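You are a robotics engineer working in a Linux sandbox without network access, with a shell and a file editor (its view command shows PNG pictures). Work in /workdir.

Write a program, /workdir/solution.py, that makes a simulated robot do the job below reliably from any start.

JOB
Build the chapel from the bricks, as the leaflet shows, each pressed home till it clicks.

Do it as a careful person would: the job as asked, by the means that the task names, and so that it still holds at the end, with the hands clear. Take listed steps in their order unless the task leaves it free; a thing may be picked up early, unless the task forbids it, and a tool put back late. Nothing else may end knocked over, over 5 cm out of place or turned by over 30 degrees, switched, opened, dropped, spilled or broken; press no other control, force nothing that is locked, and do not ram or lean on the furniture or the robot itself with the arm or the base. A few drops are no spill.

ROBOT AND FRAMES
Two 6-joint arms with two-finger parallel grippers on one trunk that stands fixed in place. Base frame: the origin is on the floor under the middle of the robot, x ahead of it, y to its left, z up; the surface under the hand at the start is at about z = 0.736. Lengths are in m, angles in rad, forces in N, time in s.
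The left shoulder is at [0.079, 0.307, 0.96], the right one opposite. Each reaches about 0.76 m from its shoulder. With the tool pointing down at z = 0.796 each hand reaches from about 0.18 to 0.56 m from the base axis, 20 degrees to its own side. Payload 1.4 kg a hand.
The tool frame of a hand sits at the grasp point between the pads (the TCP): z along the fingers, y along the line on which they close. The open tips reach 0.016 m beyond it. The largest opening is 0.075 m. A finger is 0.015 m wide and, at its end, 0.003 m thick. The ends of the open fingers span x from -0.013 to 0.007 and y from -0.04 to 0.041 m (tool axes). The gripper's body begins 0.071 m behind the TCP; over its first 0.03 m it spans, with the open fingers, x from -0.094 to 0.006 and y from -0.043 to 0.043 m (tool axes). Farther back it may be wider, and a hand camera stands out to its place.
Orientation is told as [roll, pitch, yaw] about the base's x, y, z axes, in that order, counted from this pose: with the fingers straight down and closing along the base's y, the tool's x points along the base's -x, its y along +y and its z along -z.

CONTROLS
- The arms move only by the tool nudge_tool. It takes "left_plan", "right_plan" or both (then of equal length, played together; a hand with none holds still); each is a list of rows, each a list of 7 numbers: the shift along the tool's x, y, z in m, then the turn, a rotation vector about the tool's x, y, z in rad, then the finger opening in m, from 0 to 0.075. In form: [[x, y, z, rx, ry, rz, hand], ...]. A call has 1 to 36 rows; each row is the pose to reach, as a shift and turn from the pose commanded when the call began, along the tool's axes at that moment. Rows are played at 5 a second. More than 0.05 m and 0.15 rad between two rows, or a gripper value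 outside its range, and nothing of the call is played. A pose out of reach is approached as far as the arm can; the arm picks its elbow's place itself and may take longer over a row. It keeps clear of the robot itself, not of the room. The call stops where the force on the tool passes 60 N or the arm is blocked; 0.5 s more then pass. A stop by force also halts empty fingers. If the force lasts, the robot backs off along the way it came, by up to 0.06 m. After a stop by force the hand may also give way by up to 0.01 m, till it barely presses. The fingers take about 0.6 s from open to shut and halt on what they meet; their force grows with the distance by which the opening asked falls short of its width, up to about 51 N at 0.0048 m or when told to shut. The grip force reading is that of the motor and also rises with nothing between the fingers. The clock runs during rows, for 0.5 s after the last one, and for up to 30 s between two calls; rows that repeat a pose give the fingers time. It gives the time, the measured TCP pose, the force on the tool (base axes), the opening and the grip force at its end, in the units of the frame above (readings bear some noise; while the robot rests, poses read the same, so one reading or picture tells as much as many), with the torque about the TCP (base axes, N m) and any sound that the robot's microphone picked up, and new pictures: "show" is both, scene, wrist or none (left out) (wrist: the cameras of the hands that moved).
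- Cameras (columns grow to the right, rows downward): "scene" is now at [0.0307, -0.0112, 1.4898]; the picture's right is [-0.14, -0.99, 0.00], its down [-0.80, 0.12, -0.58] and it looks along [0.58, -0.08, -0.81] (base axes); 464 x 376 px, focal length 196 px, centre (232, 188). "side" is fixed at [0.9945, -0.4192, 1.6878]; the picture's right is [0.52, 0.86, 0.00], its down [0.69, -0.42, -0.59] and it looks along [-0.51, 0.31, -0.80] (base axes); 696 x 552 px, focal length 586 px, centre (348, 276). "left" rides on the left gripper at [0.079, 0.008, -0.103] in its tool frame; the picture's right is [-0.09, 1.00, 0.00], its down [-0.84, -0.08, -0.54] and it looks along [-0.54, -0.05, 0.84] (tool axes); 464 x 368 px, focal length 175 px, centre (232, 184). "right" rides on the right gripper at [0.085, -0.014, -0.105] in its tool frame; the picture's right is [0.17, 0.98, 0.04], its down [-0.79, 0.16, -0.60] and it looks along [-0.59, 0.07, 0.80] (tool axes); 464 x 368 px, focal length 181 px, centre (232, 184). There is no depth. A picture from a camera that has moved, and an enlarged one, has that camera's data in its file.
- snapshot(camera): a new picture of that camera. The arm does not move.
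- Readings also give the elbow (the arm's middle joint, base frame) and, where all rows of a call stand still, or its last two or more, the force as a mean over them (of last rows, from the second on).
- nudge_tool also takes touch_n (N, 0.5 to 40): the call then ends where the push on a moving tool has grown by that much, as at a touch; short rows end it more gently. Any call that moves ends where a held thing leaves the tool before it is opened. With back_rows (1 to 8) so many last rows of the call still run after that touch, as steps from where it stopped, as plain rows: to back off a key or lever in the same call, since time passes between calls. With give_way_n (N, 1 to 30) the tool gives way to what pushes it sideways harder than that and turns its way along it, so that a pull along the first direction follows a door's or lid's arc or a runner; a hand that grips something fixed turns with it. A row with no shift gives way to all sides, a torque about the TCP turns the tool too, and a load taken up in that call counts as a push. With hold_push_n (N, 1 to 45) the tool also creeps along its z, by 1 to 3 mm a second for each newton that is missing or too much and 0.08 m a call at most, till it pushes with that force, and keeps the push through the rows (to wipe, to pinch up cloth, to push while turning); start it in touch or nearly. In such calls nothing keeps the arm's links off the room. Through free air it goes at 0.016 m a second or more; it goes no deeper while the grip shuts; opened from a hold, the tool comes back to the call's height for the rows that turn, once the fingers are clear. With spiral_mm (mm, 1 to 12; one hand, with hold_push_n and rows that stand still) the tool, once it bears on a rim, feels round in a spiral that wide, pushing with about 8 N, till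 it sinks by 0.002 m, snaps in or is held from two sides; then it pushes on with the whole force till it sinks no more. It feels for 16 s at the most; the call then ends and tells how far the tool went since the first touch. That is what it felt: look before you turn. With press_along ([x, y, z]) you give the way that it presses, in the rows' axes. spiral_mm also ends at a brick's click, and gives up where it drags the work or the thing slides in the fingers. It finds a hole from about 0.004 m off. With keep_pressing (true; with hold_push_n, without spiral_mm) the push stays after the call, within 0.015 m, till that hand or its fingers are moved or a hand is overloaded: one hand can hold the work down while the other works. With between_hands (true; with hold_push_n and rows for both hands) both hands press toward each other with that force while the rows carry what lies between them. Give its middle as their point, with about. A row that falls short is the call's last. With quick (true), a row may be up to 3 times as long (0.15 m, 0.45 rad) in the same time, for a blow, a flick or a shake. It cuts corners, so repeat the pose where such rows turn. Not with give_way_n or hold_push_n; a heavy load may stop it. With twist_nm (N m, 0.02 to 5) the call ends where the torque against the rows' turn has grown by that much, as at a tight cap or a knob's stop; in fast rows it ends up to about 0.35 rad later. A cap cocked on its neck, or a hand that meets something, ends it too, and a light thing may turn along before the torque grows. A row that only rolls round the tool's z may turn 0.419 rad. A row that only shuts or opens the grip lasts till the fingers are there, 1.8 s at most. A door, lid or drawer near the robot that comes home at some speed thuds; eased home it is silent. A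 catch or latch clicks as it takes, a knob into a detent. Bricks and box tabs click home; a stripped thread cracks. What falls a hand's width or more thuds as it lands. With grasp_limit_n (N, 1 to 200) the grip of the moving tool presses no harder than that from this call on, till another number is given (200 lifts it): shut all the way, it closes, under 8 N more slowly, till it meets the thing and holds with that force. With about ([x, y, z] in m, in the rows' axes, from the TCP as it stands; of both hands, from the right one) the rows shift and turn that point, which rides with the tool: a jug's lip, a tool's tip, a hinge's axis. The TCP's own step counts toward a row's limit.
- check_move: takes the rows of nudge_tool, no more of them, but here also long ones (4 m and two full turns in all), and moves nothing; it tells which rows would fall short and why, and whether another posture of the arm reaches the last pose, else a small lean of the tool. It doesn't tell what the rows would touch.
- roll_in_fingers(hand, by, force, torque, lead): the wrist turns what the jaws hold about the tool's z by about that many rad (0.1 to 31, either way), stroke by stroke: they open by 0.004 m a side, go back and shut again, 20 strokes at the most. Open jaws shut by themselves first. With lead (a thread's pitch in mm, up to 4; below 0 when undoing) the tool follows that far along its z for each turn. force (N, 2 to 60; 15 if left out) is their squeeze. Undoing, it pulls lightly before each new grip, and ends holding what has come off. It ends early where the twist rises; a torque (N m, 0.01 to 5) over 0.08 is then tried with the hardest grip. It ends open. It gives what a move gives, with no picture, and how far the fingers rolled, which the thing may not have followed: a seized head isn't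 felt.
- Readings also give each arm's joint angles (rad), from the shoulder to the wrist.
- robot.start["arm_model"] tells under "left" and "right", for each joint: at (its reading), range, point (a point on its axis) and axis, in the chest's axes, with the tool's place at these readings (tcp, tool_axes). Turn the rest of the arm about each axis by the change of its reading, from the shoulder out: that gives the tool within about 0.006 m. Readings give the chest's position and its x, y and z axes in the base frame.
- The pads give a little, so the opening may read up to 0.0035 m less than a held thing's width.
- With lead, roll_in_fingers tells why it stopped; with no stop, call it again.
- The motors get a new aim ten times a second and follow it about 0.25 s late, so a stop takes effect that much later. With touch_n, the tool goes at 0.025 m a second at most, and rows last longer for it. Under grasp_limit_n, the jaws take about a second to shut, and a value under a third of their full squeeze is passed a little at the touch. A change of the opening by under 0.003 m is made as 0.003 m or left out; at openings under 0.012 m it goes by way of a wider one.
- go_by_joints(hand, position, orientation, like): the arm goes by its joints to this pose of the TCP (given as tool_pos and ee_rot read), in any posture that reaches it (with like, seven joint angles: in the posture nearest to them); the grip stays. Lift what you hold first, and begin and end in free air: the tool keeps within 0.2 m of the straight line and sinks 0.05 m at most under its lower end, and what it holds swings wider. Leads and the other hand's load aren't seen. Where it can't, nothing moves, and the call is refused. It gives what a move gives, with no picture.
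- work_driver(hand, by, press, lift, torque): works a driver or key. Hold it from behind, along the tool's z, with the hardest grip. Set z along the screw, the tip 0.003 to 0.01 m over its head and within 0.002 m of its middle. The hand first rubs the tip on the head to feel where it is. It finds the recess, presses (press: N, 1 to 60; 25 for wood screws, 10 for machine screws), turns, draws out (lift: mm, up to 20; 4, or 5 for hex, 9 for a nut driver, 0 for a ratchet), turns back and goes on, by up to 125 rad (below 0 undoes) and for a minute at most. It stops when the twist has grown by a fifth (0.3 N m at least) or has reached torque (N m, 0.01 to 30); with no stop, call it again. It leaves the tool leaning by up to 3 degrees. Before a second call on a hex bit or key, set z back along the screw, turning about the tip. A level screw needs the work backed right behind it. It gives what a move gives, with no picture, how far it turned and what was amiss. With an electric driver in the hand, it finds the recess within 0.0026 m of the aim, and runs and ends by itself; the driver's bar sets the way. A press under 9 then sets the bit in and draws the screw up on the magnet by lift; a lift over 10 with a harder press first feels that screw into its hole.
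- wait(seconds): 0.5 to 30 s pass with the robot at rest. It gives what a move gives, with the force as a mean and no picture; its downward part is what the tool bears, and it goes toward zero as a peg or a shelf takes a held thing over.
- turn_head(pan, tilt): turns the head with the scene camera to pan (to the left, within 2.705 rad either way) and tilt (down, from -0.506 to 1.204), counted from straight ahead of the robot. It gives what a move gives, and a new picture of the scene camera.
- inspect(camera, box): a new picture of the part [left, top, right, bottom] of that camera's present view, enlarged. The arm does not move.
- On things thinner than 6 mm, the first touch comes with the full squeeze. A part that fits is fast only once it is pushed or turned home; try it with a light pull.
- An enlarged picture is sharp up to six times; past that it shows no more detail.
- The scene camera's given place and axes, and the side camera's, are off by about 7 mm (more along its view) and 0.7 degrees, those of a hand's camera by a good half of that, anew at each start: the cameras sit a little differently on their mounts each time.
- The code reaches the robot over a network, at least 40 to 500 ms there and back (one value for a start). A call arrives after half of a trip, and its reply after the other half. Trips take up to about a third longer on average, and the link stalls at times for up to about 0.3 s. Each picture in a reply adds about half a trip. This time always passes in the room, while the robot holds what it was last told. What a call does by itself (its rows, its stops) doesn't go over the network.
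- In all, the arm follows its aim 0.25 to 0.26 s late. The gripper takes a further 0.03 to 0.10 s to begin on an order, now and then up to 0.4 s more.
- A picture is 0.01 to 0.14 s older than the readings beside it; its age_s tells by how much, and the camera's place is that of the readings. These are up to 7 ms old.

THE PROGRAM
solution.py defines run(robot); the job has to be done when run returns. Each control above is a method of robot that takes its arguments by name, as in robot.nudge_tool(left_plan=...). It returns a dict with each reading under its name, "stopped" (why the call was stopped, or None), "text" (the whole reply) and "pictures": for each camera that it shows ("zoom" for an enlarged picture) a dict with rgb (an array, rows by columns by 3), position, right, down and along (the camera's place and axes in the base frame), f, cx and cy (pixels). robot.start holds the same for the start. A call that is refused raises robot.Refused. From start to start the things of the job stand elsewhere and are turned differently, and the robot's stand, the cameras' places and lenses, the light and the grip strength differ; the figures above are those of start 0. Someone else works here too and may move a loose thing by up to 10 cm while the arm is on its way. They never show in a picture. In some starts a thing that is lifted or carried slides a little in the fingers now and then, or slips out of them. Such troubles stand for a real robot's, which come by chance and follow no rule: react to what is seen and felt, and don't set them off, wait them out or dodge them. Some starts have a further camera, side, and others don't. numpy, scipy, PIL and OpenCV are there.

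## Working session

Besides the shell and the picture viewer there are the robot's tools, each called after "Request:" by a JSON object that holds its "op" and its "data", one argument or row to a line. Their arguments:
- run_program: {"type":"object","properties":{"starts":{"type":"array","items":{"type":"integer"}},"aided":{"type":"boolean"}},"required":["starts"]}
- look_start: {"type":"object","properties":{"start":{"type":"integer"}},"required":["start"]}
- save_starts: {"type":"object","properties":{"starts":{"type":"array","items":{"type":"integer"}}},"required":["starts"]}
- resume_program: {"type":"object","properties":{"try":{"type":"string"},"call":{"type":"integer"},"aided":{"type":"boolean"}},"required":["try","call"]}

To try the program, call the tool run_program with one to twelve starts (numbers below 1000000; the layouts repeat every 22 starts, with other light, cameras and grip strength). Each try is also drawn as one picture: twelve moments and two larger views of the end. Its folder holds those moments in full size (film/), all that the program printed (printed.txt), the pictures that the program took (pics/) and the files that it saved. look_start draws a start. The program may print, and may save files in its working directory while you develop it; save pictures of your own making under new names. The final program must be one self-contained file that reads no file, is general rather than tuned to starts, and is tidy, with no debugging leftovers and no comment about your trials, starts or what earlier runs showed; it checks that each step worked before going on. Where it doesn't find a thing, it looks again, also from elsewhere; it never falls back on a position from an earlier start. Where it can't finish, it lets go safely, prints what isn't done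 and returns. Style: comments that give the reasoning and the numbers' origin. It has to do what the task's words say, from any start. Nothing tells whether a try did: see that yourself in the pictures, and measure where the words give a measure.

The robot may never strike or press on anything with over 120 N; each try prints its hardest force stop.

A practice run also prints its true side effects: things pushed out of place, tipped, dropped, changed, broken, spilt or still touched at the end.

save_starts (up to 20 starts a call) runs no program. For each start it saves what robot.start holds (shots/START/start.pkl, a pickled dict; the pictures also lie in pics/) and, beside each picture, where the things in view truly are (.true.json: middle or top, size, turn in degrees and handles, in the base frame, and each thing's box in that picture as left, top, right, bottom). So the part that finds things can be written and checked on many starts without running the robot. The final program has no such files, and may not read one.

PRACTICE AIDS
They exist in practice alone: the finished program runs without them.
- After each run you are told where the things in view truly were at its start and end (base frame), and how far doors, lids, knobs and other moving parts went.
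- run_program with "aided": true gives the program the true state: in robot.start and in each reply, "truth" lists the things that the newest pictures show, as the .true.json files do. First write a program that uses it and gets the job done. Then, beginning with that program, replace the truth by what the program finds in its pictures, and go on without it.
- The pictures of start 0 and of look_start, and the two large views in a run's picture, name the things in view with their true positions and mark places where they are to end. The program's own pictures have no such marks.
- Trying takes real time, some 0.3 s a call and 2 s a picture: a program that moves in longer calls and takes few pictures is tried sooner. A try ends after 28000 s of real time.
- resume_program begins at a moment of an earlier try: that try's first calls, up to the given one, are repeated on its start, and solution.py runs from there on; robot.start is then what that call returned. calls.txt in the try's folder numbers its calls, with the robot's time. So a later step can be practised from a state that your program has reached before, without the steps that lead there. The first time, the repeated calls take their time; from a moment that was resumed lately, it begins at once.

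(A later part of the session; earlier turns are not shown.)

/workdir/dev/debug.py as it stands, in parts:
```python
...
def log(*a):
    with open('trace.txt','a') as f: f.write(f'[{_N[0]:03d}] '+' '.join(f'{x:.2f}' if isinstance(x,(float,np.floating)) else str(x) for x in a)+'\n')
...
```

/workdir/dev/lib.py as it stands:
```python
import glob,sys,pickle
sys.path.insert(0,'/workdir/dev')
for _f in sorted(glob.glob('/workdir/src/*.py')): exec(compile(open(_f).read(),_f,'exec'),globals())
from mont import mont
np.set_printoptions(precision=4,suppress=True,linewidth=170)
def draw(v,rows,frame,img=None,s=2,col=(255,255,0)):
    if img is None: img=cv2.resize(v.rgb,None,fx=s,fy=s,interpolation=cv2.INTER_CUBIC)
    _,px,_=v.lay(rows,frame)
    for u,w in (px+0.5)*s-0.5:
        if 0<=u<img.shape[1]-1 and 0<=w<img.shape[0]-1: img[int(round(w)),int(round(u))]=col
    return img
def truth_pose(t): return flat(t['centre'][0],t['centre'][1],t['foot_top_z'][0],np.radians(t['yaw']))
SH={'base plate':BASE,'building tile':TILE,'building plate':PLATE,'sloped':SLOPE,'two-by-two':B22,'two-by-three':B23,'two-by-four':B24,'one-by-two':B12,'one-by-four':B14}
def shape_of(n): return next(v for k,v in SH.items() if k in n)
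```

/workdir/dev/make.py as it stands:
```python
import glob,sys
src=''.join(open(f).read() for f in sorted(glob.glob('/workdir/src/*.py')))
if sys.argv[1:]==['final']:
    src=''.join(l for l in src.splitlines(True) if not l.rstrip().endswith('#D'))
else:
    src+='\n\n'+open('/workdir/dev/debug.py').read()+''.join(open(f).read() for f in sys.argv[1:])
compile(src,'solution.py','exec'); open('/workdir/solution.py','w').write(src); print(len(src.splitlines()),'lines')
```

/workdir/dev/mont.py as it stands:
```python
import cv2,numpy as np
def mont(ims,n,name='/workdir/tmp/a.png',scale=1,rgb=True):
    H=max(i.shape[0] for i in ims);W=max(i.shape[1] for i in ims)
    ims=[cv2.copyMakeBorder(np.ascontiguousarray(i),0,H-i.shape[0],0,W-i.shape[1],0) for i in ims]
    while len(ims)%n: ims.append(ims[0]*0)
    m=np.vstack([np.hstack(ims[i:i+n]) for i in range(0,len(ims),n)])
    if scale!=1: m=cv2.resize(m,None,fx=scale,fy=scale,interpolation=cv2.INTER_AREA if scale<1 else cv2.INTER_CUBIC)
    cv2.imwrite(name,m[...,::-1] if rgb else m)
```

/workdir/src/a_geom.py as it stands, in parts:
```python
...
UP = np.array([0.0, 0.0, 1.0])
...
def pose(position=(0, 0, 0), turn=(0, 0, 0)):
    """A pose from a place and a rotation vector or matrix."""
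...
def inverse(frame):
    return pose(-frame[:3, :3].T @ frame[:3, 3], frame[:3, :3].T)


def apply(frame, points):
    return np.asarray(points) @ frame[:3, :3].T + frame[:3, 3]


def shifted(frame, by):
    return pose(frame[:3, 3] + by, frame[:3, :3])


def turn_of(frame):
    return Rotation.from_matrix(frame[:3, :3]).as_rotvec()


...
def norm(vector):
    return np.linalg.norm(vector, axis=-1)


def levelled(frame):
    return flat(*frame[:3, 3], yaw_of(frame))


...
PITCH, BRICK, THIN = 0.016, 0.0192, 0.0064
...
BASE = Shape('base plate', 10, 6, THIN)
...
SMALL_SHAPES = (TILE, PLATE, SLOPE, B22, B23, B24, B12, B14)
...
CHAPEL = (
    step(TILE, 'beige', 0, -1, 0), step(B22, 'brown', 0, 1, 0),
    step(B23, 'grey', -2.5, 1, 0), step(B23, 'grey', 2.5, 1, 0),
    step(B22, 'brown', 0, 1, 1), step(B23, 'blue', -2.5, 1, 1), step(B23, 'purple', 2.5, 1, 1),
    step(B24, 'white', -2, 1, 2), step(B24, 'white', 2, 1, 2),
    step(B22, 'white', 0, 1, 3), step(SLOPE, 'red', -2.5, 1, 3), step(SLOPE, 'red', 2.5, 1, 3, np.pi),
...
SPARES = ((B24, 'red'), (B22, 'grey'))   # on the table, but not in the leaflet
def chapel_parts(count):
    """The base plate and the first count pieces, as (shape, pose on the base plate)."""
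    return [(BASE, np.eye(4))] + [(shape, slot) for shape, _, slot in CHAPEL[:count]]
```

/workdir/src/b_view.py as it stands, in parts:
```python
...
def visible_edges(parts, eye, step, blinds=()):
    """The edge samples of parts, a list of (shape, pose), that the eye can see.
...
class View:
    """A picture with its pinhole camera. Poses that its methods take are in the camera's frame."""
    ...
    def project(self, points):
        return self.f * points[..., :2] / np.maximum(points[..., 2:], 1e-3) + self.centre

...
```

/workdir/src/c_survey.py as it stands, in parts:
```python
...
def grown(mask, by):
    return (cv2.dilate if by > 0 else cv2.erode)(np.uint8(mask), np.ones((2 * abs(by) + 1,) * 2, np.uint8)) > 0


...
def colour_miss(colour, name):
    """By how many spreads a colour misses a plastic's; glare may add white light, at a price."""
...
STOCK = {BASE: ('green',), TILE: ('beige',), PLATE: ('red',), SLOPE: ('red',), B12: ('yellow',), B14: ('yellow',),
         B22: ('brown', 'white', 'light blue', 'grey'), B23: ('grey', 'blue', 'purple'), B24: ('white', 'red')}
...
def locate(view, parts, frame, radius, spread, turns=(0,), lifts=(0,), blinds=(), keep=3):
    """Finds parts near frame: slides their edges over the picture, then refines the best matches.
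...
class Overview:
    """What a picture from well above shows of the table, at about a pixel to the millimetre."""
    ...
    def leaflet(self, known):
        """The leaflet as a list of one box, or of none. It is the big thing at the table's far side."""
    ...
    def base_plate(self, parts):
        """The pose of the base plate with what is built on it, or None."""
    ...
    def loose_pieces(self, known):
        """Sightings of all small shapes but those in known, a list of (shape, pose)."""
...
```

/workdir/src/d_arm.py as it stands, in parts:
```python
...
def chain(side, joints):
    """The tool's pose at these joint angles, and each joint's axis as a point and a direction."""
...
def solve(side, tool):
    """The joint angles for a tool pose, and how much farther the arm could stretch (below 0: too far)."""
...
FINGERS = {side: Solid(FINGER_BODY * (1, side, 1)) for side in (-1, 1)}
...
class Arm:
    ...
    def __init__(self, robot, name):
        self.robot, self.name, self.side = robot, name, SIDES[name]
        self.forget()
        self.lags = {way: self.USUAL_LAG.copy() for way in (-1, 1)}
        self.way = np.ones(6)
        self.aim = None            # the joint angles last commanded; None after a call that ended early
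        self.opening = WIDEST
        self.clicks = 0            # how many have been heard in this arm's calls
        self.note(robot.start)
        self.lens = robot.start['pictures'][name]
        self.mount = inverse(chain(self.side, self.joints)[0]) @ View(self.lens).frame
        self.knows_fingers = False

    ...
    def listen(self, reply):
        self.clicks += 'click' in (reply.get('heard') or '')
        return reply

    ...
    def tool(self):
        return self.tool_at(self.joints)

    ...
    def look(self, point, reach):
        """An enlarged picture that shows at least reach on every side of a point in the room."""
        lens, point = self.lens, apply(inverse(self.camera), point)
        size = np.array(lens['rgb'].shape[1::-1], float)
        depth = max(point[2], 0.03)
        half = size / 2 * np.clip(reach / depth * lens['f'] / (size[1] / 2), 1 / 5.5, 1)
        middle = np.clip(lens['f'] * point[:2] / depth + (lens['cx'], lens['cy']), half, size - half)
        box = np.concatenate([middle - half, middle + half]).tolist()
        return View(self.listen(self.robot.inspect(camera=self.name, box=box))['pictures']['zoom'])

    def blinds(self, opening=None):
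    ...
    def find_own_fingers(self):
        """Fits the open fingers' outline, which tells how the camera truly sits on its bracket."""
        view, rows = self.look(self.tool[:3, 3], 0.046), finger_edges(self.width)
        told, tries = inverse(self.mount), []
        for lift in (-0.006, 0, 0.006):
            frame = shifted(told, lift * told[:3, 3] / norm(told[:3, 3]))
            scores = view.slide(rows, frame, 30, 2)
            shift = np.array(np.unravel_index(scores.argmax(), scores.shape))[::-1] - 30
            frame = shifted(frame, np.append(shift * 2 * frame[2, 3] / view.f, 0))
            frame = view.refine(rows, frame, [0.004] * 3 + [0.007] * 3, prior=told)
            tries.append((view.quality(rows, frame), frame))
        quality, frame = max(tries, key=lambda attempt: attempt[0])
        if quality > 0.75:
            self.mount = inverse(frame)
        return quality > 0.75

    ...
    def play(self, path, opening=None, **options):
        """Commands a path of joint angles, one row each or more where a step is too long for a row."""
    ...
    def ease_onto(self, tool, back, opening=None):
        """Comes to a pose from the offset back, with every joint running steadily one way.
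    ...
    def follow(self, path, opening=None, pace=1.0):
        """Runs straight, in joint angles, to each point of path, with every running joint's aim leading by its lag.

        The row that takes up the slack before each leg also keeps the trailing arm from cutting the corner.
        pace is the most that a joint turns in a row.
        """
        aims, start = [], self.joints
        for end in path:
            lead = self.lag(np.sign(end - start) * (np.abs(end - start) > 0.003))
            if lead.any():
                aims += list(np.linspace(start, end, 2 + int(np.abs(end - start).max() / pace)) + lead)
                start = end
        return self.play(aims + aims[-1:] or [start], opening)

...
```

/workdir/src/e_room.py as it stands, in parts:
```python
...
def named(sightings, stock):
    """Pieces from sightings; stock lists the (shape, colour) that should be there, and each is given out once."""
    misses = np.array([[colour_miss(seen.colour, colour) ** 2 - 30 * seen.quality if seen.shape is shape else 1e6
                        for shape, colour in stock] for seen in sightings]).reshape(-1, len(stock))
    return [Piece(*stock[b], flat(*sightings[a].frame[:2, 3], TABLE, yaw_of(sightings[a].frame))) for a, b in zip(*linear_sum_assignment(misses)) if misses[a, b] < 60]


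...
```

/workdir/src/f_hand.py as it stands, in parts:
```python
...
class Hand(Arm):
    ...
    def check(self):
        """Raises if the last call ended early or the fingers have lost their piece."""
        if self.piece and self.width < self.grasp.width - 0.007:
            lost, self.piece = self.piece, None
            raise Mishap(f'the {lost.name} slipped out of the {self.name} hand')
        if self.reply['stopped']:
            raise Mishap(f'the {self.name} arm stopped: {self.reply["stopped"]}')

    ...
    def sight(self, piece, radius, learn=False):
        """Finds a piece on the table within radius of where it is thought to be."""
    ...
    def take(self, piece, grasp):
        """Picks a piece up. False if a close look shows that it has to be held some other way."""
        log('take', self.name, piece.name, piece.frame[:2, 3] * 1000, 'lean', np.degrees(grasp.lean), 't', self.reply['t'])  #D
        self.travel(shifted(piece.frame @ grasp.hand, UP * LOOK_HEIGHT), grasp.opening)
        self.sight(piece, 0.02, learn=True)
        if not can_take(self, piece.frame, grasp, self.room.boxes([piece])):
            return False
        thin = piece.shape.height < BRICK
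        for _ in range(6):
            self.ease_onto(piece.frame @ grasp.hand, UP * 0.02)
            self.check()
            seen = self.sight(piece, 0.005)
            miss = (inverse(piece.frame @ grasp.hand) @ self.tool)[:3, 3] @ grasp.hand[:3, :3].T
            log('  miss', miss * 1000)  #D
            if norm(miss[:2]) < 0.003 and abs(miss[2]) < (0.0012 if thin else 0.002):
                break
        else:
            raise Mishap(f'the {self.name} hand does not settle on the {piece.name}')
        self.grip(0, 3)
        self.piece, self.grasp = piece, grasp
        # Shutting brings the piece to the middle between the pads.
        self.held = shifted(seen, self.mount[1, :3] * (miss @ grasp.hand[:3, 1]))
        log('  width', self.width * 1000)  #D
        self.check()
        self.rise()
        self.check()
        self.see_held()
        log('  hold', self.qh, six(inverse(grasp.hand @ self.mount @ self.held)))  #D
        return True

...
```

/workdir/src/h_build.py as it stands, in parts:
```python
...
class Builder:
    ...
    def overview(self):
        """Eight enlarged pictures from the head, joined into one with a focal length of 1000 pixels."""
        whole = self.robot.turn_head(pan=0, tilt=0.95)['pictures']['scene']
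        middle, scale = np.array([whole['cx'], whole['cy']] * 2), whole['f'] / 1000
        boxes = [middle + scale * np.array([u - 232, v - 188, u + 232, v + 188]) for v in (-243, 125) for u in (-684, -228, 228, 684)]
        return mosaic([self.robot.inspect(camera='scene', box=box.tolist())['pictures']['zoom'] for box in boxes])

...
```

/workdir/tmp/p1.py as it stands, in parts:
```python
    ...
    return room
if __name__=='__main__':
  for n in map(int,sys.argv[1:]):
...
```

```bash
cd /workdir; cat > dev/show.py <<'E'
import sys,glob; sys.path.insert(0,'/workdir/dev')
from lib import *
SHP={s.name:s for s in SMALL_SHAPES+(BASE,)}; SHP.update(FINGERS)
def load(run,n):
    d=pickle.load(open(glob.glob(f'/workdir/runs/{run}*/s{int(n):03d}_*.pkl')[0],'rb'))
    F=d['frame']; v=View(dict(rgb=cv2.imdecode(d['png'],1),f=d['f'],cx=d['centre'][0]+.5,cy=d['centre'][1]+.5,right=F[:3,0],down=F[:3,1],along=F[:3,2],position=F[:3,3]))
    return v,[([(SHP[s],f) for s,f in p],G,[(SHP[s],o,m) for s,o,m in b]) for p,G,b in d['items']]
def render(run,n,s=1.0,bare=False):
    v,items=load(run,n); img=cv2.resize(v.rgb,None,fx=s,fy=s,interpolation=cv2.INTER_CUBIC)
    for k,(p,G,b) in enumerate(items if not bare else ()):
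        back=inverse(G); rows=visible_edges(p,back[:3,3],.0012,[(so,back@o,m) for so,o,m in b]); draw(v,rows,G,img,s,((255,0,255),(255,255,0))[k%2])
    cv2.putText(img,f'{run} {n}',(4,16),0,.5,(255,0,0),1); return img
if __name__=='__main__':
    s=float(sys.argv[1]); ims=[]
    for a in sys.argv[2:]:
        run,ns=a.split(':'); ims+=[render(run,n.rstrip('b'),s,n.endswith('b')) for n in ns.split(',')]
    cols=max(1,int(1400//ims[0].shape[1])); ims+= [0*ims[0]]*(-len(ims)%cols if len(ims)>cols else 0)
    cv2.imwrite('/workdir/tmp/a.png',np.vstack([np.hstack(ims[i:i+cols]) for i in range(0,len(ims),cols)])[...,::-1])
E
cat runs/019_start28/trace.txt runs/019_start36/trace.txt | cut -c1-200
```

```text
[000] survey 17 of 20 plate [ 308.6  -55.3  740.    -0.    -0.  -135.7] head 2.60
[001] bearings left True 0.89 [ 1.3 10.8  4.1 -0.6 -3.2  0.3]
[002] bearings left True 0.87 [-0.   0.5  0.2 -0.1 -0.3 -0.1]
[003] bearings right True 0.91 [-0.3 18.6 -1.  -0.5 -2.  -1.7]
[004] bearings right True 0.91 [ 0.2  1.  -0.5  0.2 -0.5 -0. ]
[005] survey 17 of 20 plate [ 308.6  -55.3  740.    -0.    -0.  -135.7] head 2.60
[006] site [ 308.6  -55.3  740.    -0.    -0.  -135.7]
[006] take right beige 2x2 tile [ 577.8  -144.11] lean 25.00 t 52.20
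[006]   sight beige 2x2 tile 0.95 [ 3.9  0.8  2.6 -0.5 -0.2 -0.1]
[007]   sight beige 2x2 tile 0.95 [-0.2  2.4 -0.2 -0.6 -0.3  0.2]
[008]   miss [-3.29 -2.07 -0.14]
[008]   sight beige 2x2 tile 0.95 [ 0.2  0.1  0.6 -0.5 -0.4 -0. ]
[009]   miss [-1.23  1.55 -0.43]
[009]   width 30.60
[009]   held 0.92 [ 1.3  0.4 -0.4  0.7  1.1  0.4]
[010]   hold 0.92 [-2.5 -0.3 -0.1  0.1 -0.6 -0.3]
[010] set down beige 2x2 tile [ 460. -260.]
[010]   held 0.94 [ 1.1 -0.5 -0.6 -1.2 -0.7 -1.5]
[011]   sight beige 2x2 tile 0.95 [-0.5 -0.2  1.6 -0.5 -0.3  0.9]
[012] take left brown 2x2 brick [530.13  -3.09] lean 25.00 t 33.10
[012]   sight brown 2x2 brick 0.96 [ 5.   4.1  4.7 -0.3 -1.4  0.7]
[013]   sight brown 2x2 brick 0.60 [-5.2  2.4 -5.   1.6  8.5  0.6]
[014] STOP the brown 2x2 brick is not where it was seen
[014] END real 93.34 cpu 10.55
[000] survey 19 of 20 plate [ 297.8 -145.5  740.     0.     0.   -32.4] head -13.13
[001] bearings left True 0.90 [-11.4   2.    5.8  -1.6   1.1   0.3]
[002] bearings left True 0.89 [-0.4 -0.4  1.  -0.2  0.1 -0.1]
[003] bearings right True 0.96 [-13.   20.2   8.7   2.7  -0.7   1.8]
[004] bearings right True 0.93 [-1.2  2.2  0.8  0.5  0.1 -0.1]
[005] survey 19 of 20 plate [ 297.4 -145.2  740.     0.     0.   -32.4] head -13.13
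[006] site [310. -80. 740.   0.   0. -75.]
[006] take right grey 2x3 brick [329.86 -11.93] lean 14.82 t 49.50
[006]   sight grey 2x3 brick 0.91 [-0.2 -0.3 -0.9  0.  -0.6 -0.8]
[007]   sight grey 2x3 brick 0.90 [-0.1  2.4  0.6  0.2 -0.6  0.3]
[008]   miss [-1.92 -0.9  -2.59]
[008]   sight grey 2x3 brick 0.91 [ 0.1 -0.   0.   0.3 -0.6  0.1]
[009]   miss [-3.47  1.08 -1.76]
[009]   sight grey 2x3 brick 0.91 [ 0.  -0.2 -0.1  0.1 -0.7 -0. ]
[010]   miss [-2.86  0.05 -1.92]
[010]   width 30.80
[010]   hold 0.92 [-3.1  0.1 -1.9  0.   1.1 -0.2]
[010] set down grey 2x3 brick [420.  60.]
[010]   sight grey 2x3 brick 0.92 [ 3.4 -0.5  1.9  0.  -1.1  0. ]
[011] site [310. -80. 740.   0.   0. -75.]
[011] take right green base plate [ 297.35 -145.22] lean 14.82 t 83.30
[011]   sight green base plate 0.91 [-0.6 -2.3  0.8 -0.1  0.4 -0.6]
[012]   sight green base plate 0.90 [-0.5  2.6 -1.2 -0.2 -0.   0.2]
[013]   miss [-0.12 -4.93  3.89]
[013]   sight green base plate 0.90 [ 0.6  1.9  0.2 -0.2  0.1 -0.1]
[014]   miss [-2.06 -3.63 -0.24]
[014]   sight green base plate 0.91 [ 0.2  1.1 -0.  -0.1  0.1 -0. ]
[015]   miss [-0.99 -1.61  0.41]
[015]   width 30.80
[015]   hold 0.91 [ 0.2 -0.5  0.4  0.1 -0.   0.1]
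[015] set down green base plate [310. -80.]
[015]   sight green base plate 0.91 [-3.3  3.3  1.7  0.1  0.3  0.6]
[016] survey 19 of 20 plate [310.1 -79.5 740.    0.    0.  -74.5] head -13.13
[017] STOP no beige 2x2 tile is in sight
[017] END real 124.31 cpu 16.01
```

```bash
cd /workdir; python3 dev/show.py 1 019_start28:13,14,14b; cp tmp/a.png tmp/b.png; cat > dev/sv.py <<'E'
import sys,glob; sys.path.insert(0,'/workdir/dev')
from lib import *
def survey_of(run,n,built=0):
    pic=pickle.load(open(glob.glob(f'/workdir/runs/{run}*/k{int(n):03d}_*.pkl')[0],'rb')); v=View(pic); parts=chapel_parts(built)
    B=Overview(pic,v.frame,.74).base_plate(parts); lift=UP*(.74-B[2,3]); B=levelled(shifted(B,lift)); ov=Overview(pic,shifted(v.frame,lift),.74)
    known=[(s,B@f) for s,f in parts]; ov.leaflet(known); found=ov.loose_pieces(known); return pic,v,ov,B,found
def picture(v,ov,found):
    img=v.rgb.copy(); img[(ov.things>0)&~grown(ov.things,-1)]=(255,0,255)
    for s in found:
        u,w=v.project(apply(inverse(ov.camera),s.frame[:3,3])).astype(int); cv2.putText(img,f'{s.shape.name[:8]} {s.quality:.2f}',(u+10,w+30),0,.5,(0,255,255),1)
    return img
if __name__=='__main__':
    ims=[]
    for a in sys.argv[1:]:
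        pic,v,ov,B,found=survey_of(*a.split(':')[:2],int((a.split(':')+[0])[2])); ims.append(picture(v,ov,found)[100:,200:-200])
        P=named(found,[s[:2] for s in CHAPEL]+list(SPARES)); print(len(found),len(P))
        for s in found:
            if not any(norm(p.frame[:2,3]-s.frame[:2,3])<.001 for p in P): print('unnamed',s.shape.name,s.quality,s.colour,s.frame[:2,3],[(c,round(colour_miss(s.colour,c),1)) for c in STOCK[s.shape]])
    cv2.imwrite('/workdir/tmp/a.png',np.vstack(ims)[...,::-1])
E
python3 dev/sv.py 019_start28:1 019_start36:1
```

```text
17 17
19 19
```

View /workdir/tmp/a.png

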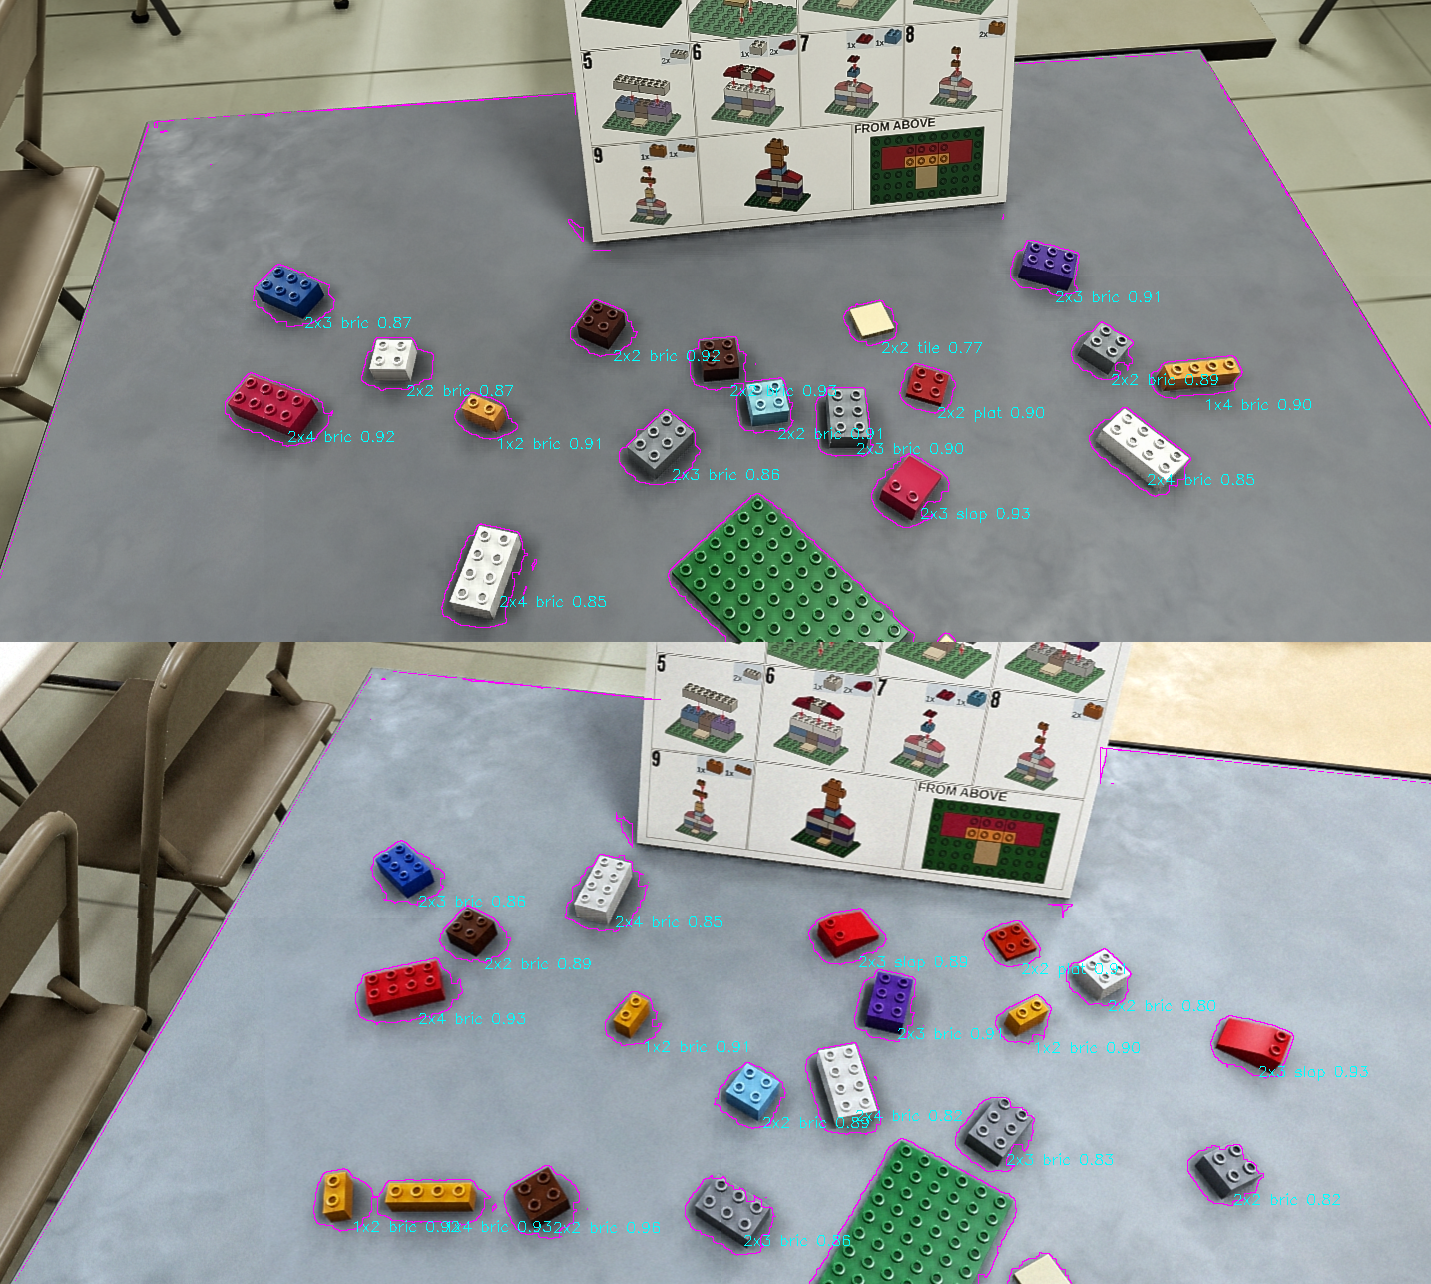

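View /workdir/tmp/b.png

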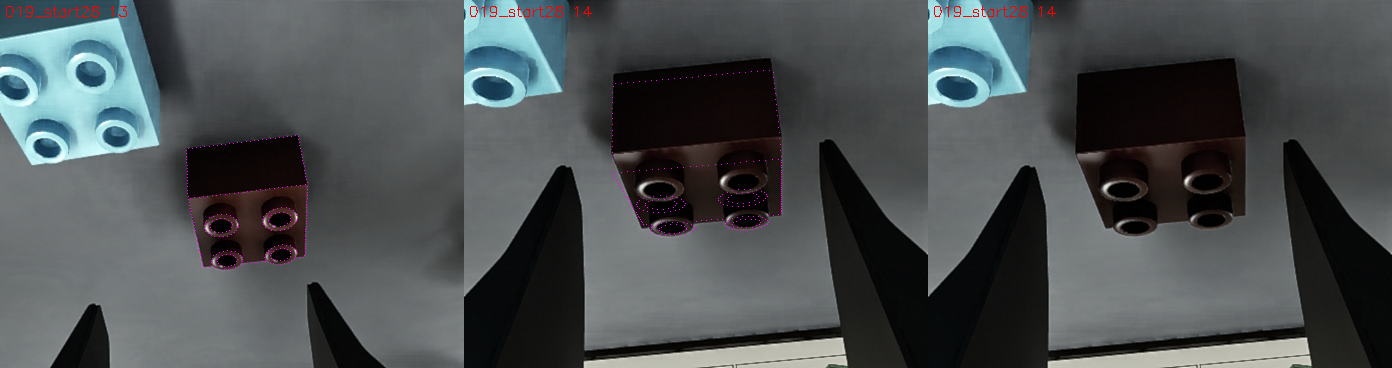

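```bash
cd /workdir; sed -i 's/for v in (-243, 125) for u/for v in (-55, 313) for u/' src/h_build.py; cat > tmp/q5.py <<'E'
import sys; sys.path.insert(0,'dev')
from show import *
def six(F,d=1): return np.r_[F[:3,3]*1000,np.degrees(turn_of(F))].round(d)
v,items=load('019_start28',14); p,G,b=items[0]
guess=G@inverse(pose(np.array([-5.2,2.4,-5])/1000,np.radians([1.6,8.5,.6])))
for r in (.005,.008,.012,.02):
    F,q=locate(v,p,guess,r,(0.008, 0.008, 0.008, 0.04, 0.04, 0.1),blinds=b); print(r,q,six(inverse(guess)@F))
E
python3 tmp/q5.py
```

```text
0.005 0.6058491609188923 [-5.2  2.4 -5.   1.6  8.6  0.6]
0.008 0.9585537777205123 [-4.4  2.2 -5.8  0.4 -0.5  0.1]
0.012 0.9585537777205123 [-4.4  2.2 -5.8  0.4 -0.5  0.1]
0.02 0.9585537777205123 [-4.4  2.2 -5.8  0.4 -0.5  0.1]
```

```bash
cd /workdir; python3 - <<'E'
s=open('src/d_arm.py').read()
s=s.replace('''        return View(self.listen(self.robot.inspect(camera=self.name, box=box))['pictures']['zoom'])
''','''        for _ in range(3):   # after a fast move the arm creeps on for a while, and a picture is older than its pose
            view = View(self.listen(self.robot.inspect(camera=self.name, box=box))['pictures']['zoom'])
            crept = norm(view.frame[:3, 3] - (chain(self.side, self.joints)[0] @ self.told_mount)[:3, 3])
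            if crept > .0008: log('    crept', crept * 1000)  #D
            self.joints = solve(self.side, view.frame @ inverse(self.told_mount))[0]
            if crept < 0.002:
                break
        return view
''')
s=s.replace("self.mount = inverse(chain(self.side, self.joints)[0]) @ View(self.lens).frame","self.mount = self.told_mount = inverse(chain(self.side, self.joints)[0]) @ View(self.lens).frame")
s=s.replace("return self.play(aims + aims[-1:] or [start], opening)","return self.play(aims + aims[-1:] * 2 or [start], opening)")
s=s.replace("told, tries = inverse(self.mount), []","told, tries = inverse(self.told_mount), []")
open('src/d_arm.py','w').write(s)
s=open('src/f_hand.py').read()
s=s.replace('''        thin = piece.shape.height < BRICK
        for _ in range(6):
            self.ease_onto(piece.frame @ grasp.hand, UP * 0.02)
            self.check()
            seen = self.sight(piece, 0.005)
            miss = (inverse(piece.frame @ grasp.hand) @ self.tool)[:3, 3] @ grasp.hand[:3, :3].T
''','''        thin, trim = piece.shape.height < BRICK, np.zeros(3)
        for _ in range(6):
            self.ease_onto(shifted(piece.frame @ grasp.hand, trim), UP * 0.02)
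            self.check()
            seen = self.sight(piece, 0.008)
            miss = self.tool[:3, 3] - (piece.frame @ grasp.hand)[:3, 3]
            trim -= 0.4 * miss
''')
s=s.replace("self.held = shifted(seen, self.mount[1, :3] * (miss @ grasp.hand[:3, 1]))","self.held = shifted(seen, self.mount[1, :3] * (miss @ self.tool[:3, 1]))")
open('src/f_hand.py','w').write(s)
E
python3 dev/make.py
```

```text
1785 lines
```

Request:
{"op": "run_program", "data": {
  "starts": [28,36],
  "aided": true
}}

```text
start 28: the program ran to its end; ended at 388 s after 227 calls; force stops 0; side effects: chapel is still touched; picture: runs/020_start28/film.png
truly, at the start (base frame, m): green base plate middle [0.322, -0.058, 0.748], turned -136.0 degrees; beige two-by-two building tile middle [0.594, -0.147, 0.746], turned -73.0 degrees; brown two-by-two brick middle [0.544, -0.005, 0.755], turned 7.0 degrees; grey two-by-three brick middle [0.457, 0.044, 0.755], turned -41.0 degrees; grey two-by-three brick middle [0.484, -0.115, 0.755], turned 1.0 degrees; blue two-by-three brick middle [0.618, 0.398, 0.755], turned -115.0 degrees; brown two-by-two brick middle [0.582, 0.103, 0.755], turned -117.0 degrees; purple two-by-three brick middle [0.656, -0.321, 0.755], turned 70.0 degrees; white two-by-four brick middle [0.343, 0.176, 0.755], turned -12.0 degrees; white two-by-four brick middle [0.455, -0.362, 0.755], turned 41.0 degrees; red two-by-three sloped brick middle [0.421, -0.164, 0.755], turned -37.0 degrees; white two-by-two brick middle [0.542, 0.286, 0.755], turned 90.0 degrees; red two-by-three sloped brick middle [0.215, 0.391, 0.755], turned 178.0 degrees; light blue two-by-two brick middle [0.499, -0.047, 0.755], turned 99.0 degrees; red two-by-two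 building plate middle [0.522, -0.19, 0.748], turned 71.0 degrees; yellow one-by-two brick middle [0.487, 0.197, 0.755], turned 66.0 degrees
truly, at the end (base frame, m): green base plate middle [0.376, -0.067, 0.748], turned -134.0 degrees; beige two-by-two building tile middle [0.365, -0.055, 0.753], turned 46.0 degrees; brown two-by-two brick middle [0.437, 0.135, 0.755], turned 49.0 degrees; grey two-by-three brick middle [0.457, 0.044, 0.755], turned -41.0 degrees; grey two-by-three brick middle [0.277, 0.078, 0.755], turned 60.0 degrees; blue two-by-three brick middle [0.434, 0.479, 0.755], turned -65.0 degrees; brown two-by-two brick middle [0.516, 0.117, 0.755], turned -111.0 degrees; purple two-by-three brick middle [0.417, 0.276, 0.755], turned 149.0 degrees; white two-by-four brick middle [0.343, 0.176, 0.755], turned -12.0 degrees; white two-by-four brick middle [0.455, -0.362, 0.755], turned 41.0 degrees; red two-by-three sloped brick middle [0.421, -0.164, 0.755], turned -37.0 degrees; white two-by-two brick middle [0.542, 0.286, 0.755], turned 90.0 degrees; red two-by-three sloped brick middle [0.313, 0.471, 0.755], turned -64.0 degrees; light blue two-by-two brick middle [0.499, -0.047, 0.755], turned 99.0 degrees; red two-by-two building plate middle [0.522, -0.19, 0.748], turned 71.0 degrees; yellow one-by-two brick middle [0.487, 0.197, 0.755], turned 66.0 degrees
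Stopped: the chapel is not where it was seen

start 36: the program ran to its end; ended at 114 s after 74 calls; force stops 0; side effects: chapel is still touched; picture: runs/020_start36/film.png
truly, at the start (base frame, m): green base plate middle [0.293, -0.137, 0.749], turned 148.0 degrees; beige two-by-two building tile middle [0.273, -0.232, 0.747], turned -152.0 degrees; brown two-by-two brick middle [0.593, 0.238, 0.756], turned 59.0 degrees; grey two-by-three brick middle [0.395, -0.217, 0.756], turned 139.0 degrees; grey two-by-three brick middle [0.324, -0.004, 0.756], turned -124.0 degrees; blue two-by-three brick middle [0.668, 0.314, 0.756], turned 44.0 degrees; brown two-by-two brick middle [0.334, 0.144, 0.756], turned 34.0 degrees; purple two-by-three brick middle [0.517, -0.14, 0.756], turned 164.0 degrees; white two-by-four brick middle [0.434, -0.097, 0.756], turned 12.0 degrees; white two-by-four brick middle [0.645, 0.119, 0.756], turned -18.0 degrees; red two-by-three sloped brick middle [0.479, -0.444, 0.756], turned 57.0 degrees; white two-by-two brick middle [0.548, -0.331, 0.756], turned 122.0 degrees; red two-by-three sloped brick middle [0.597, -0.11, 0.756], turned -61.0 degrees; light blue two-by-two brick middle [0.427, -0.019, 0.756], turned 147.0 degrees; red two-by-two building plate middle [0.59, -0.26, 0.749], turned 113.0 degrees; yellow one-by-two brick middle [0.501, 0.084, 0.756], turned -29.0 degrees
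truly, at the end (base frame, m): green base plate middle [0.3, -0.137, 0.749], turned 148.0 degrees; beige two-by-two building tile middle [0.273, -0.232, 0.747], turned -152.0 degrees; brown two-by-two brick middle [0.593, 0.238, 0.756], turned 59.0 degrees; grey two-by-three brick middle [0.395, -0.217, 0.756], turned 139.0 degrees; grey two-by-three brick middle [0.393, 0.068, 0.756], turned -131.0 degrees; blue two-by-three brick middle [0.668, 0.314, 0.756], turned 44.0 degrees; brown two-by-two brick middle [0.334, 0.144, 0.756], turned 34.0 degrees; purple two-by-three brick middle [0.517, -0.14, 0.756], turned 164.0 degrees; white two-by-four brick middle [0.434, -0.097, 0.756], turned 12.0 degrees; white two-by-four brick middle [0.645, 0.119, 0.756], turned -18.0 degrees; red two-by-three sloped brick middle [0.479, -0.444, 0.756], turned 57.0 degrees; white two-by-two brick middle [0.548, -0.331, 0.756], turned 122.0 degrees; red two-by-three sloped brick middle [0.597, -0.11, 0.756], turned -61.0 degrees; light blue two-by-two brick middle [0.427, -0.019, 0.756], turned 147.0 degrees; red two-by-two building plate middle [0.59, -0.26, 0.749], turned 113.0 degrees; yellow one-by-two brick middle [0.501, 0.084, 0.756], turned -29.0 degrees
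Stopped: the right hand does not settle on the green base plate
```

```bash
cd /workdir; tail -n +6 runs/020_start36/trace.txt | cut -c1-200; grep -v "sight\|held\|width" runs/020_start28/trace.txt | cut -c1-220
```

```text
[005] survey 20 of 20 plate [ 296.6 -145.2  740.     0.     0.   -32.4] head -15.38
[006] site [ 310.  -80.  740.   -0.   -0. -135.]
[006] take right grey 2x3 brick [329.02 -11.93] lean 14.82 t 53.00
[006]   sight grey 2x3 brick 0.91 [ 0.5 -0.2 -1.3  0.  -0.8 -0.8]
[007]     crept 1.85
[007]   sight grey 2x3 brick 0.91 [-1.   2.3  0.1  0.1 -0.5  0.2]
[008]   miss [-1.6  -3.69 -4.13]
[008]   sight grey 2x3 brick 0.91 [ 0.5 -0.1  0.5  0.2 -0.7  0.2]
[009]   miss [-3.6  -2.51 -2.84]
[009]   sight grey 2x3 brick 0.91 [-0.1  0.1  0.   0.3 -0.6  0. ]
[010]   miss [1.37 2.11 3.21]
[010]   sight grey 2x3 brick 0.91 [-0.   0.   0.   0.2 -0.6 -0.1]
[011]   miss [1.23 0.6  1.36]
[011]   width 30.40
[011]   hold 0.92 [ 1.   0.1  1.5  0.3  0.8 -0. ]
[011] set down grey 2x3 brick [400.  60.]
[011]   sight grey 2x3 brick 0.93 [ 1.3 -1.7  1.9 -0.1 -0.7 -0.2]
[012] site [ 310.  -80.  740.   -0.   -0. -135.]
[012] take right green base plate [ 296.61 -145.16] lean 0.00 t 92.30
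[012]   sight green base plate 0.94 [ 0.8 -1.8  1.4 -0.1 -0.2 -0.2]
[013]   sight green base plate 0.92 [-1.3  0.9 -0.8 -0.2 -0.   0.1]
[014]   miss [-0.5  -3.03  3.15]
[014]   sight green base plate 0.93 [ 1.6  1.6 -0.3 -0.2  0.  -0.2]
[015]   miss [-2.16 -0.28  3.21]
[015]   sight green base plate 0.93 [ 0.7  0.9 -0.2 -0.1  0.1 -0.1]
[016]   miss [1.32 0.48 3.17]
[016]   sight green base plate 0.93 [ 0.9 -0.1 -0.3 -0.1  0.1 -0.2]
[017]   miss [-0.59  1.66  3.07]
[017]   sight green base plate 0.93 [ 0.3  0.3 -0.1 -0.1  0.1 -0. ]
[018]   miss [0.9  1.18 3.1 ]
[018]   sight green base plate 0.92 [ 0.3 -0.4 -0.4 -0.1  0.2 -0.1]
[019]   miss [2.05 2.71 3.03]
[019] STOP the right hand does not settle on the green base plate
[019] END real 112.01 cpu 15.97
[000] survey 20 of 20 plate [ 309.2  -55.4  740.    -0.    -0.  -135.7] head 3.58
[001] bearings left True 0.89 [ 1.6 10.1  4.1 -0.7 -3.1  0.2]
[002] bearings left True 0.87 [ 0.1  0.3 -0.3 -0.1 -0.2 -0.1]
[003] bearings right True 0.91 [-0.5 18.3 -0.7 -0.5 -1.8 -1.6]
[004] bearings right True 0.91 [ 1.   0.9 -1.1  0.2 -0.6  0.1]
[005] survey 20 of 20 plate [ 309.2  -55.4  740.    -0.    -0.  -135.7] head 3.58
[006] site [ 309.2  -55.4  740.    -0.    -0.  -135.7]
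[006] take right beige 2x2 tile [ 578.47 -144.17] lean 25.00 t 55.40
[008]   miss [-2.24 -3.25 -0.08]
[009]   miss [-0.3   2.42 -0.39]
[010]   hold 0.92 [-0.8 -0.3  0.3 -0.2  0.2 -0.2]
[010] set down beige 2x2 tile [ 460. -260.]
[012] take right brown 2x2 brick [530.79  -3.1 ] lean 25.00 t 91.20
[014]   miss [ 1.95 -2.17 -0.11]
[014]   hold 0.91 [ 2.5 -0.  -0.7  0.3  0.4  0.6]
[014] set down brown 2x2 brick [420. 140.]
[015] take right grey 2x3 brick [ 470.51 -112.56] lean 14.82 t 110.60
[017]   miss [-0.22 -0.8  -0.47]
[017]   hold 0.92 [-0.2 -0.2 -0.6  0.5  0.7 -0.2]
[017] set down grey 2x3 brick [260.  80.]
[018] take left brown 2x2 brick [569.82 105.05] lean 25.00 t 35.70
[020]   miss [-4.97  1.45 -1.86]
[021]   miss [ 0.87 -1.08  2.08]
[022]   miss [ 1.6  -0.01  2.06]
[023]   miss [-1.79  1.38 -3.47]
[024]   miss [ 3.01 -1.14  2.91]
[025]   miss [ 1.62 -0.13 -0.17]
[025]   hold 0.93 [-0.1 -2.1 -0.2 -0.3  0.6 -0.1]
[025] set down brown 2x2 brick [500. 120.]
[026] take left blue 2x3 brick [607.81 400.66] lean 25.00 t 175.10
[027]     crept 1.43
[028]   miss [-7.87 -3.52 -2.09]
[029]   miss [ 2.37  1.04 -1.32]
[030]   hold 0.94 [-0.1 -2.3 -2.1 -0.7  0.9 -0.2]
[030] set down blue 2x3 brick [420. 480.]
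[031] take right purple 2x3 brick [ 639.56 -318.43] lean 45.00 t 138.20
[033]   miss [ 0.59 -2.42 -1.49]
[033]   hold 0.87 [ 0.  -1.4 -1.9  1.6 -0.3  0.1]
[033] set down purple 2x3 brick [400. 280.]
[033]     crept 2.14
[033]     crept 2.20
[034] take left red 2x3 sloped brick [203.85 396.03] lean -12.00 t 201.80
[036]   miss [-4.83 -1.94 -4.8 ]
[037]   miss [0.64 0.23 0.31]
[037]   hold 0.84 [ 0.3  0.2  0.6 -1.  -2.4 -0.4]
[037] set down red 2x3 sloped brick [300. 480.]
[038] take right yellow 1x2 brick [ 262.56 -164.46] lean 14.82 t 236.10
[040]   miss [-2.78 -1.88 -3.41]
[041]   miss [-0.66 -1.1  -1.03]
[041]   hold 0.86 [-0.2  0.2 -1.3  0.3  0.5  0.6]
[041] set down yellow 1x2 brick [ 340. -240.]
[042] take left yellow 1x2 brick [257.76 292.69] lean 14.82 t 265.70
[044]   miss [-1.26 -1.29 -0.95]
[044]   hold 0.94 [-1.8  0.2 -1.8  0.   1.9  0.4]
[044] set down yellow 1x2 brick [340. 100.]
[045] take right beige 2x2 tile [ 456.96 -259.31] lean 14.82 t 302.40
[047]   miss [ 0.03 -1.71  1.98]
[048]   miss [-0.24  1.76 -0.29]
[048]   hold 0.93 [-0.  -0.4 -0.  -0.2 -0.1 -0.3]
[050]   hover [37.6 32.2 31.9  0.2  0.6 -2. ] q 0.95 0.93 moved [-40.5 -32.1   1.5] tilt [ 0.06 -0.03]
[051]   peck 0 123456 [ 0.4   1.01  4.2  -0.28  0.04 -0.56] q 0.99 0.91 moved [-0.7  0.4  0.1]
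[052]   peck 1 1234   [-0.06  2.74  4.37  0.53  0.03 -0.87] q 0.99 0.90 moved [ 0.1 -0.1  0.1]
[053]   peck 2 12346  [ 1.1  -0.2   4.09  0.53 -0.02  0.31] q 0.99 0.91 moved [-1.1 -0.  -0.1]
[054]   peck 3 1234   [-1.22 -0.23  4.33  0.06 -0.17 -0.  ] q 0.99 0.91 moved [ 1.4 -0.1  0.1]
[055]   peck 4 1234   [-0.33 -1.26  4.34 -0.05 -0.02 -0.09] q 0.99 0.91 moved [-0.1 -0.2 -0. ]
[056]   peck 5 234    [-0.03  0.11  0.2   0.32 -0.13  0.4 ] q 0.97 0.91 moved [-1.3 -0.1 -0.2]
[057]   press 12 [ 0.28  0.15 -0.07  0.29 -0.2   0.44] q 0.98 0.90 moved [-0.   0.8 -0. ] [2.1, 0.3, 15.5] None None
[058]   press 22 [ 0.31  0.12 -0.09  0.3  -0.26  0.2 ] q 0.97 0.90 moved [0.3 3.2 0.1] [0.9, 0.3, 25.6] None None
[059]   press 33 [ 0.13  0.06  0.05  0.22 -0.19  0.15] q 0.97 0.90 moved [ 0.   2.7 -0. ] [2.6, 1.1, 36.2] None None
[060]   press 46 [ 0.01  0.15  0.11  0.52 -0.26  0.41] q 0.97 0.90 moved [0.  0.7 0.1] [-0.7, 0.8, 46.0] None None
[061] STOP the chapel is not where it was seen
[061] END real 363.14 cpu 19.18
```

```bash
cd /workdir; ls runs/020_start28/film; python3 -c "
import cv2,glob,numpy as np
F=sorted(glob.glob('runs/020_start28/film/*'))
I=[cv2.imread(f) for f in F]; print(I[0].shape)
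I=[cv2.resize(i,(348,276)) for i in I[:12]]
cv2.imwrite('tmp/a.png',np.vstack([np.hstack(I[k:k+4]) for k in (0,4,8)]))"
```

```text
00_0s.png
01_26s.png
02_52s.png
03_78s.png
04_97s.png
05_125s.png
06_150s.png
07_188s.png
08_226s.png
09_270s.png
10_339s.png
11_388s.png
(400, 640, 3)
```

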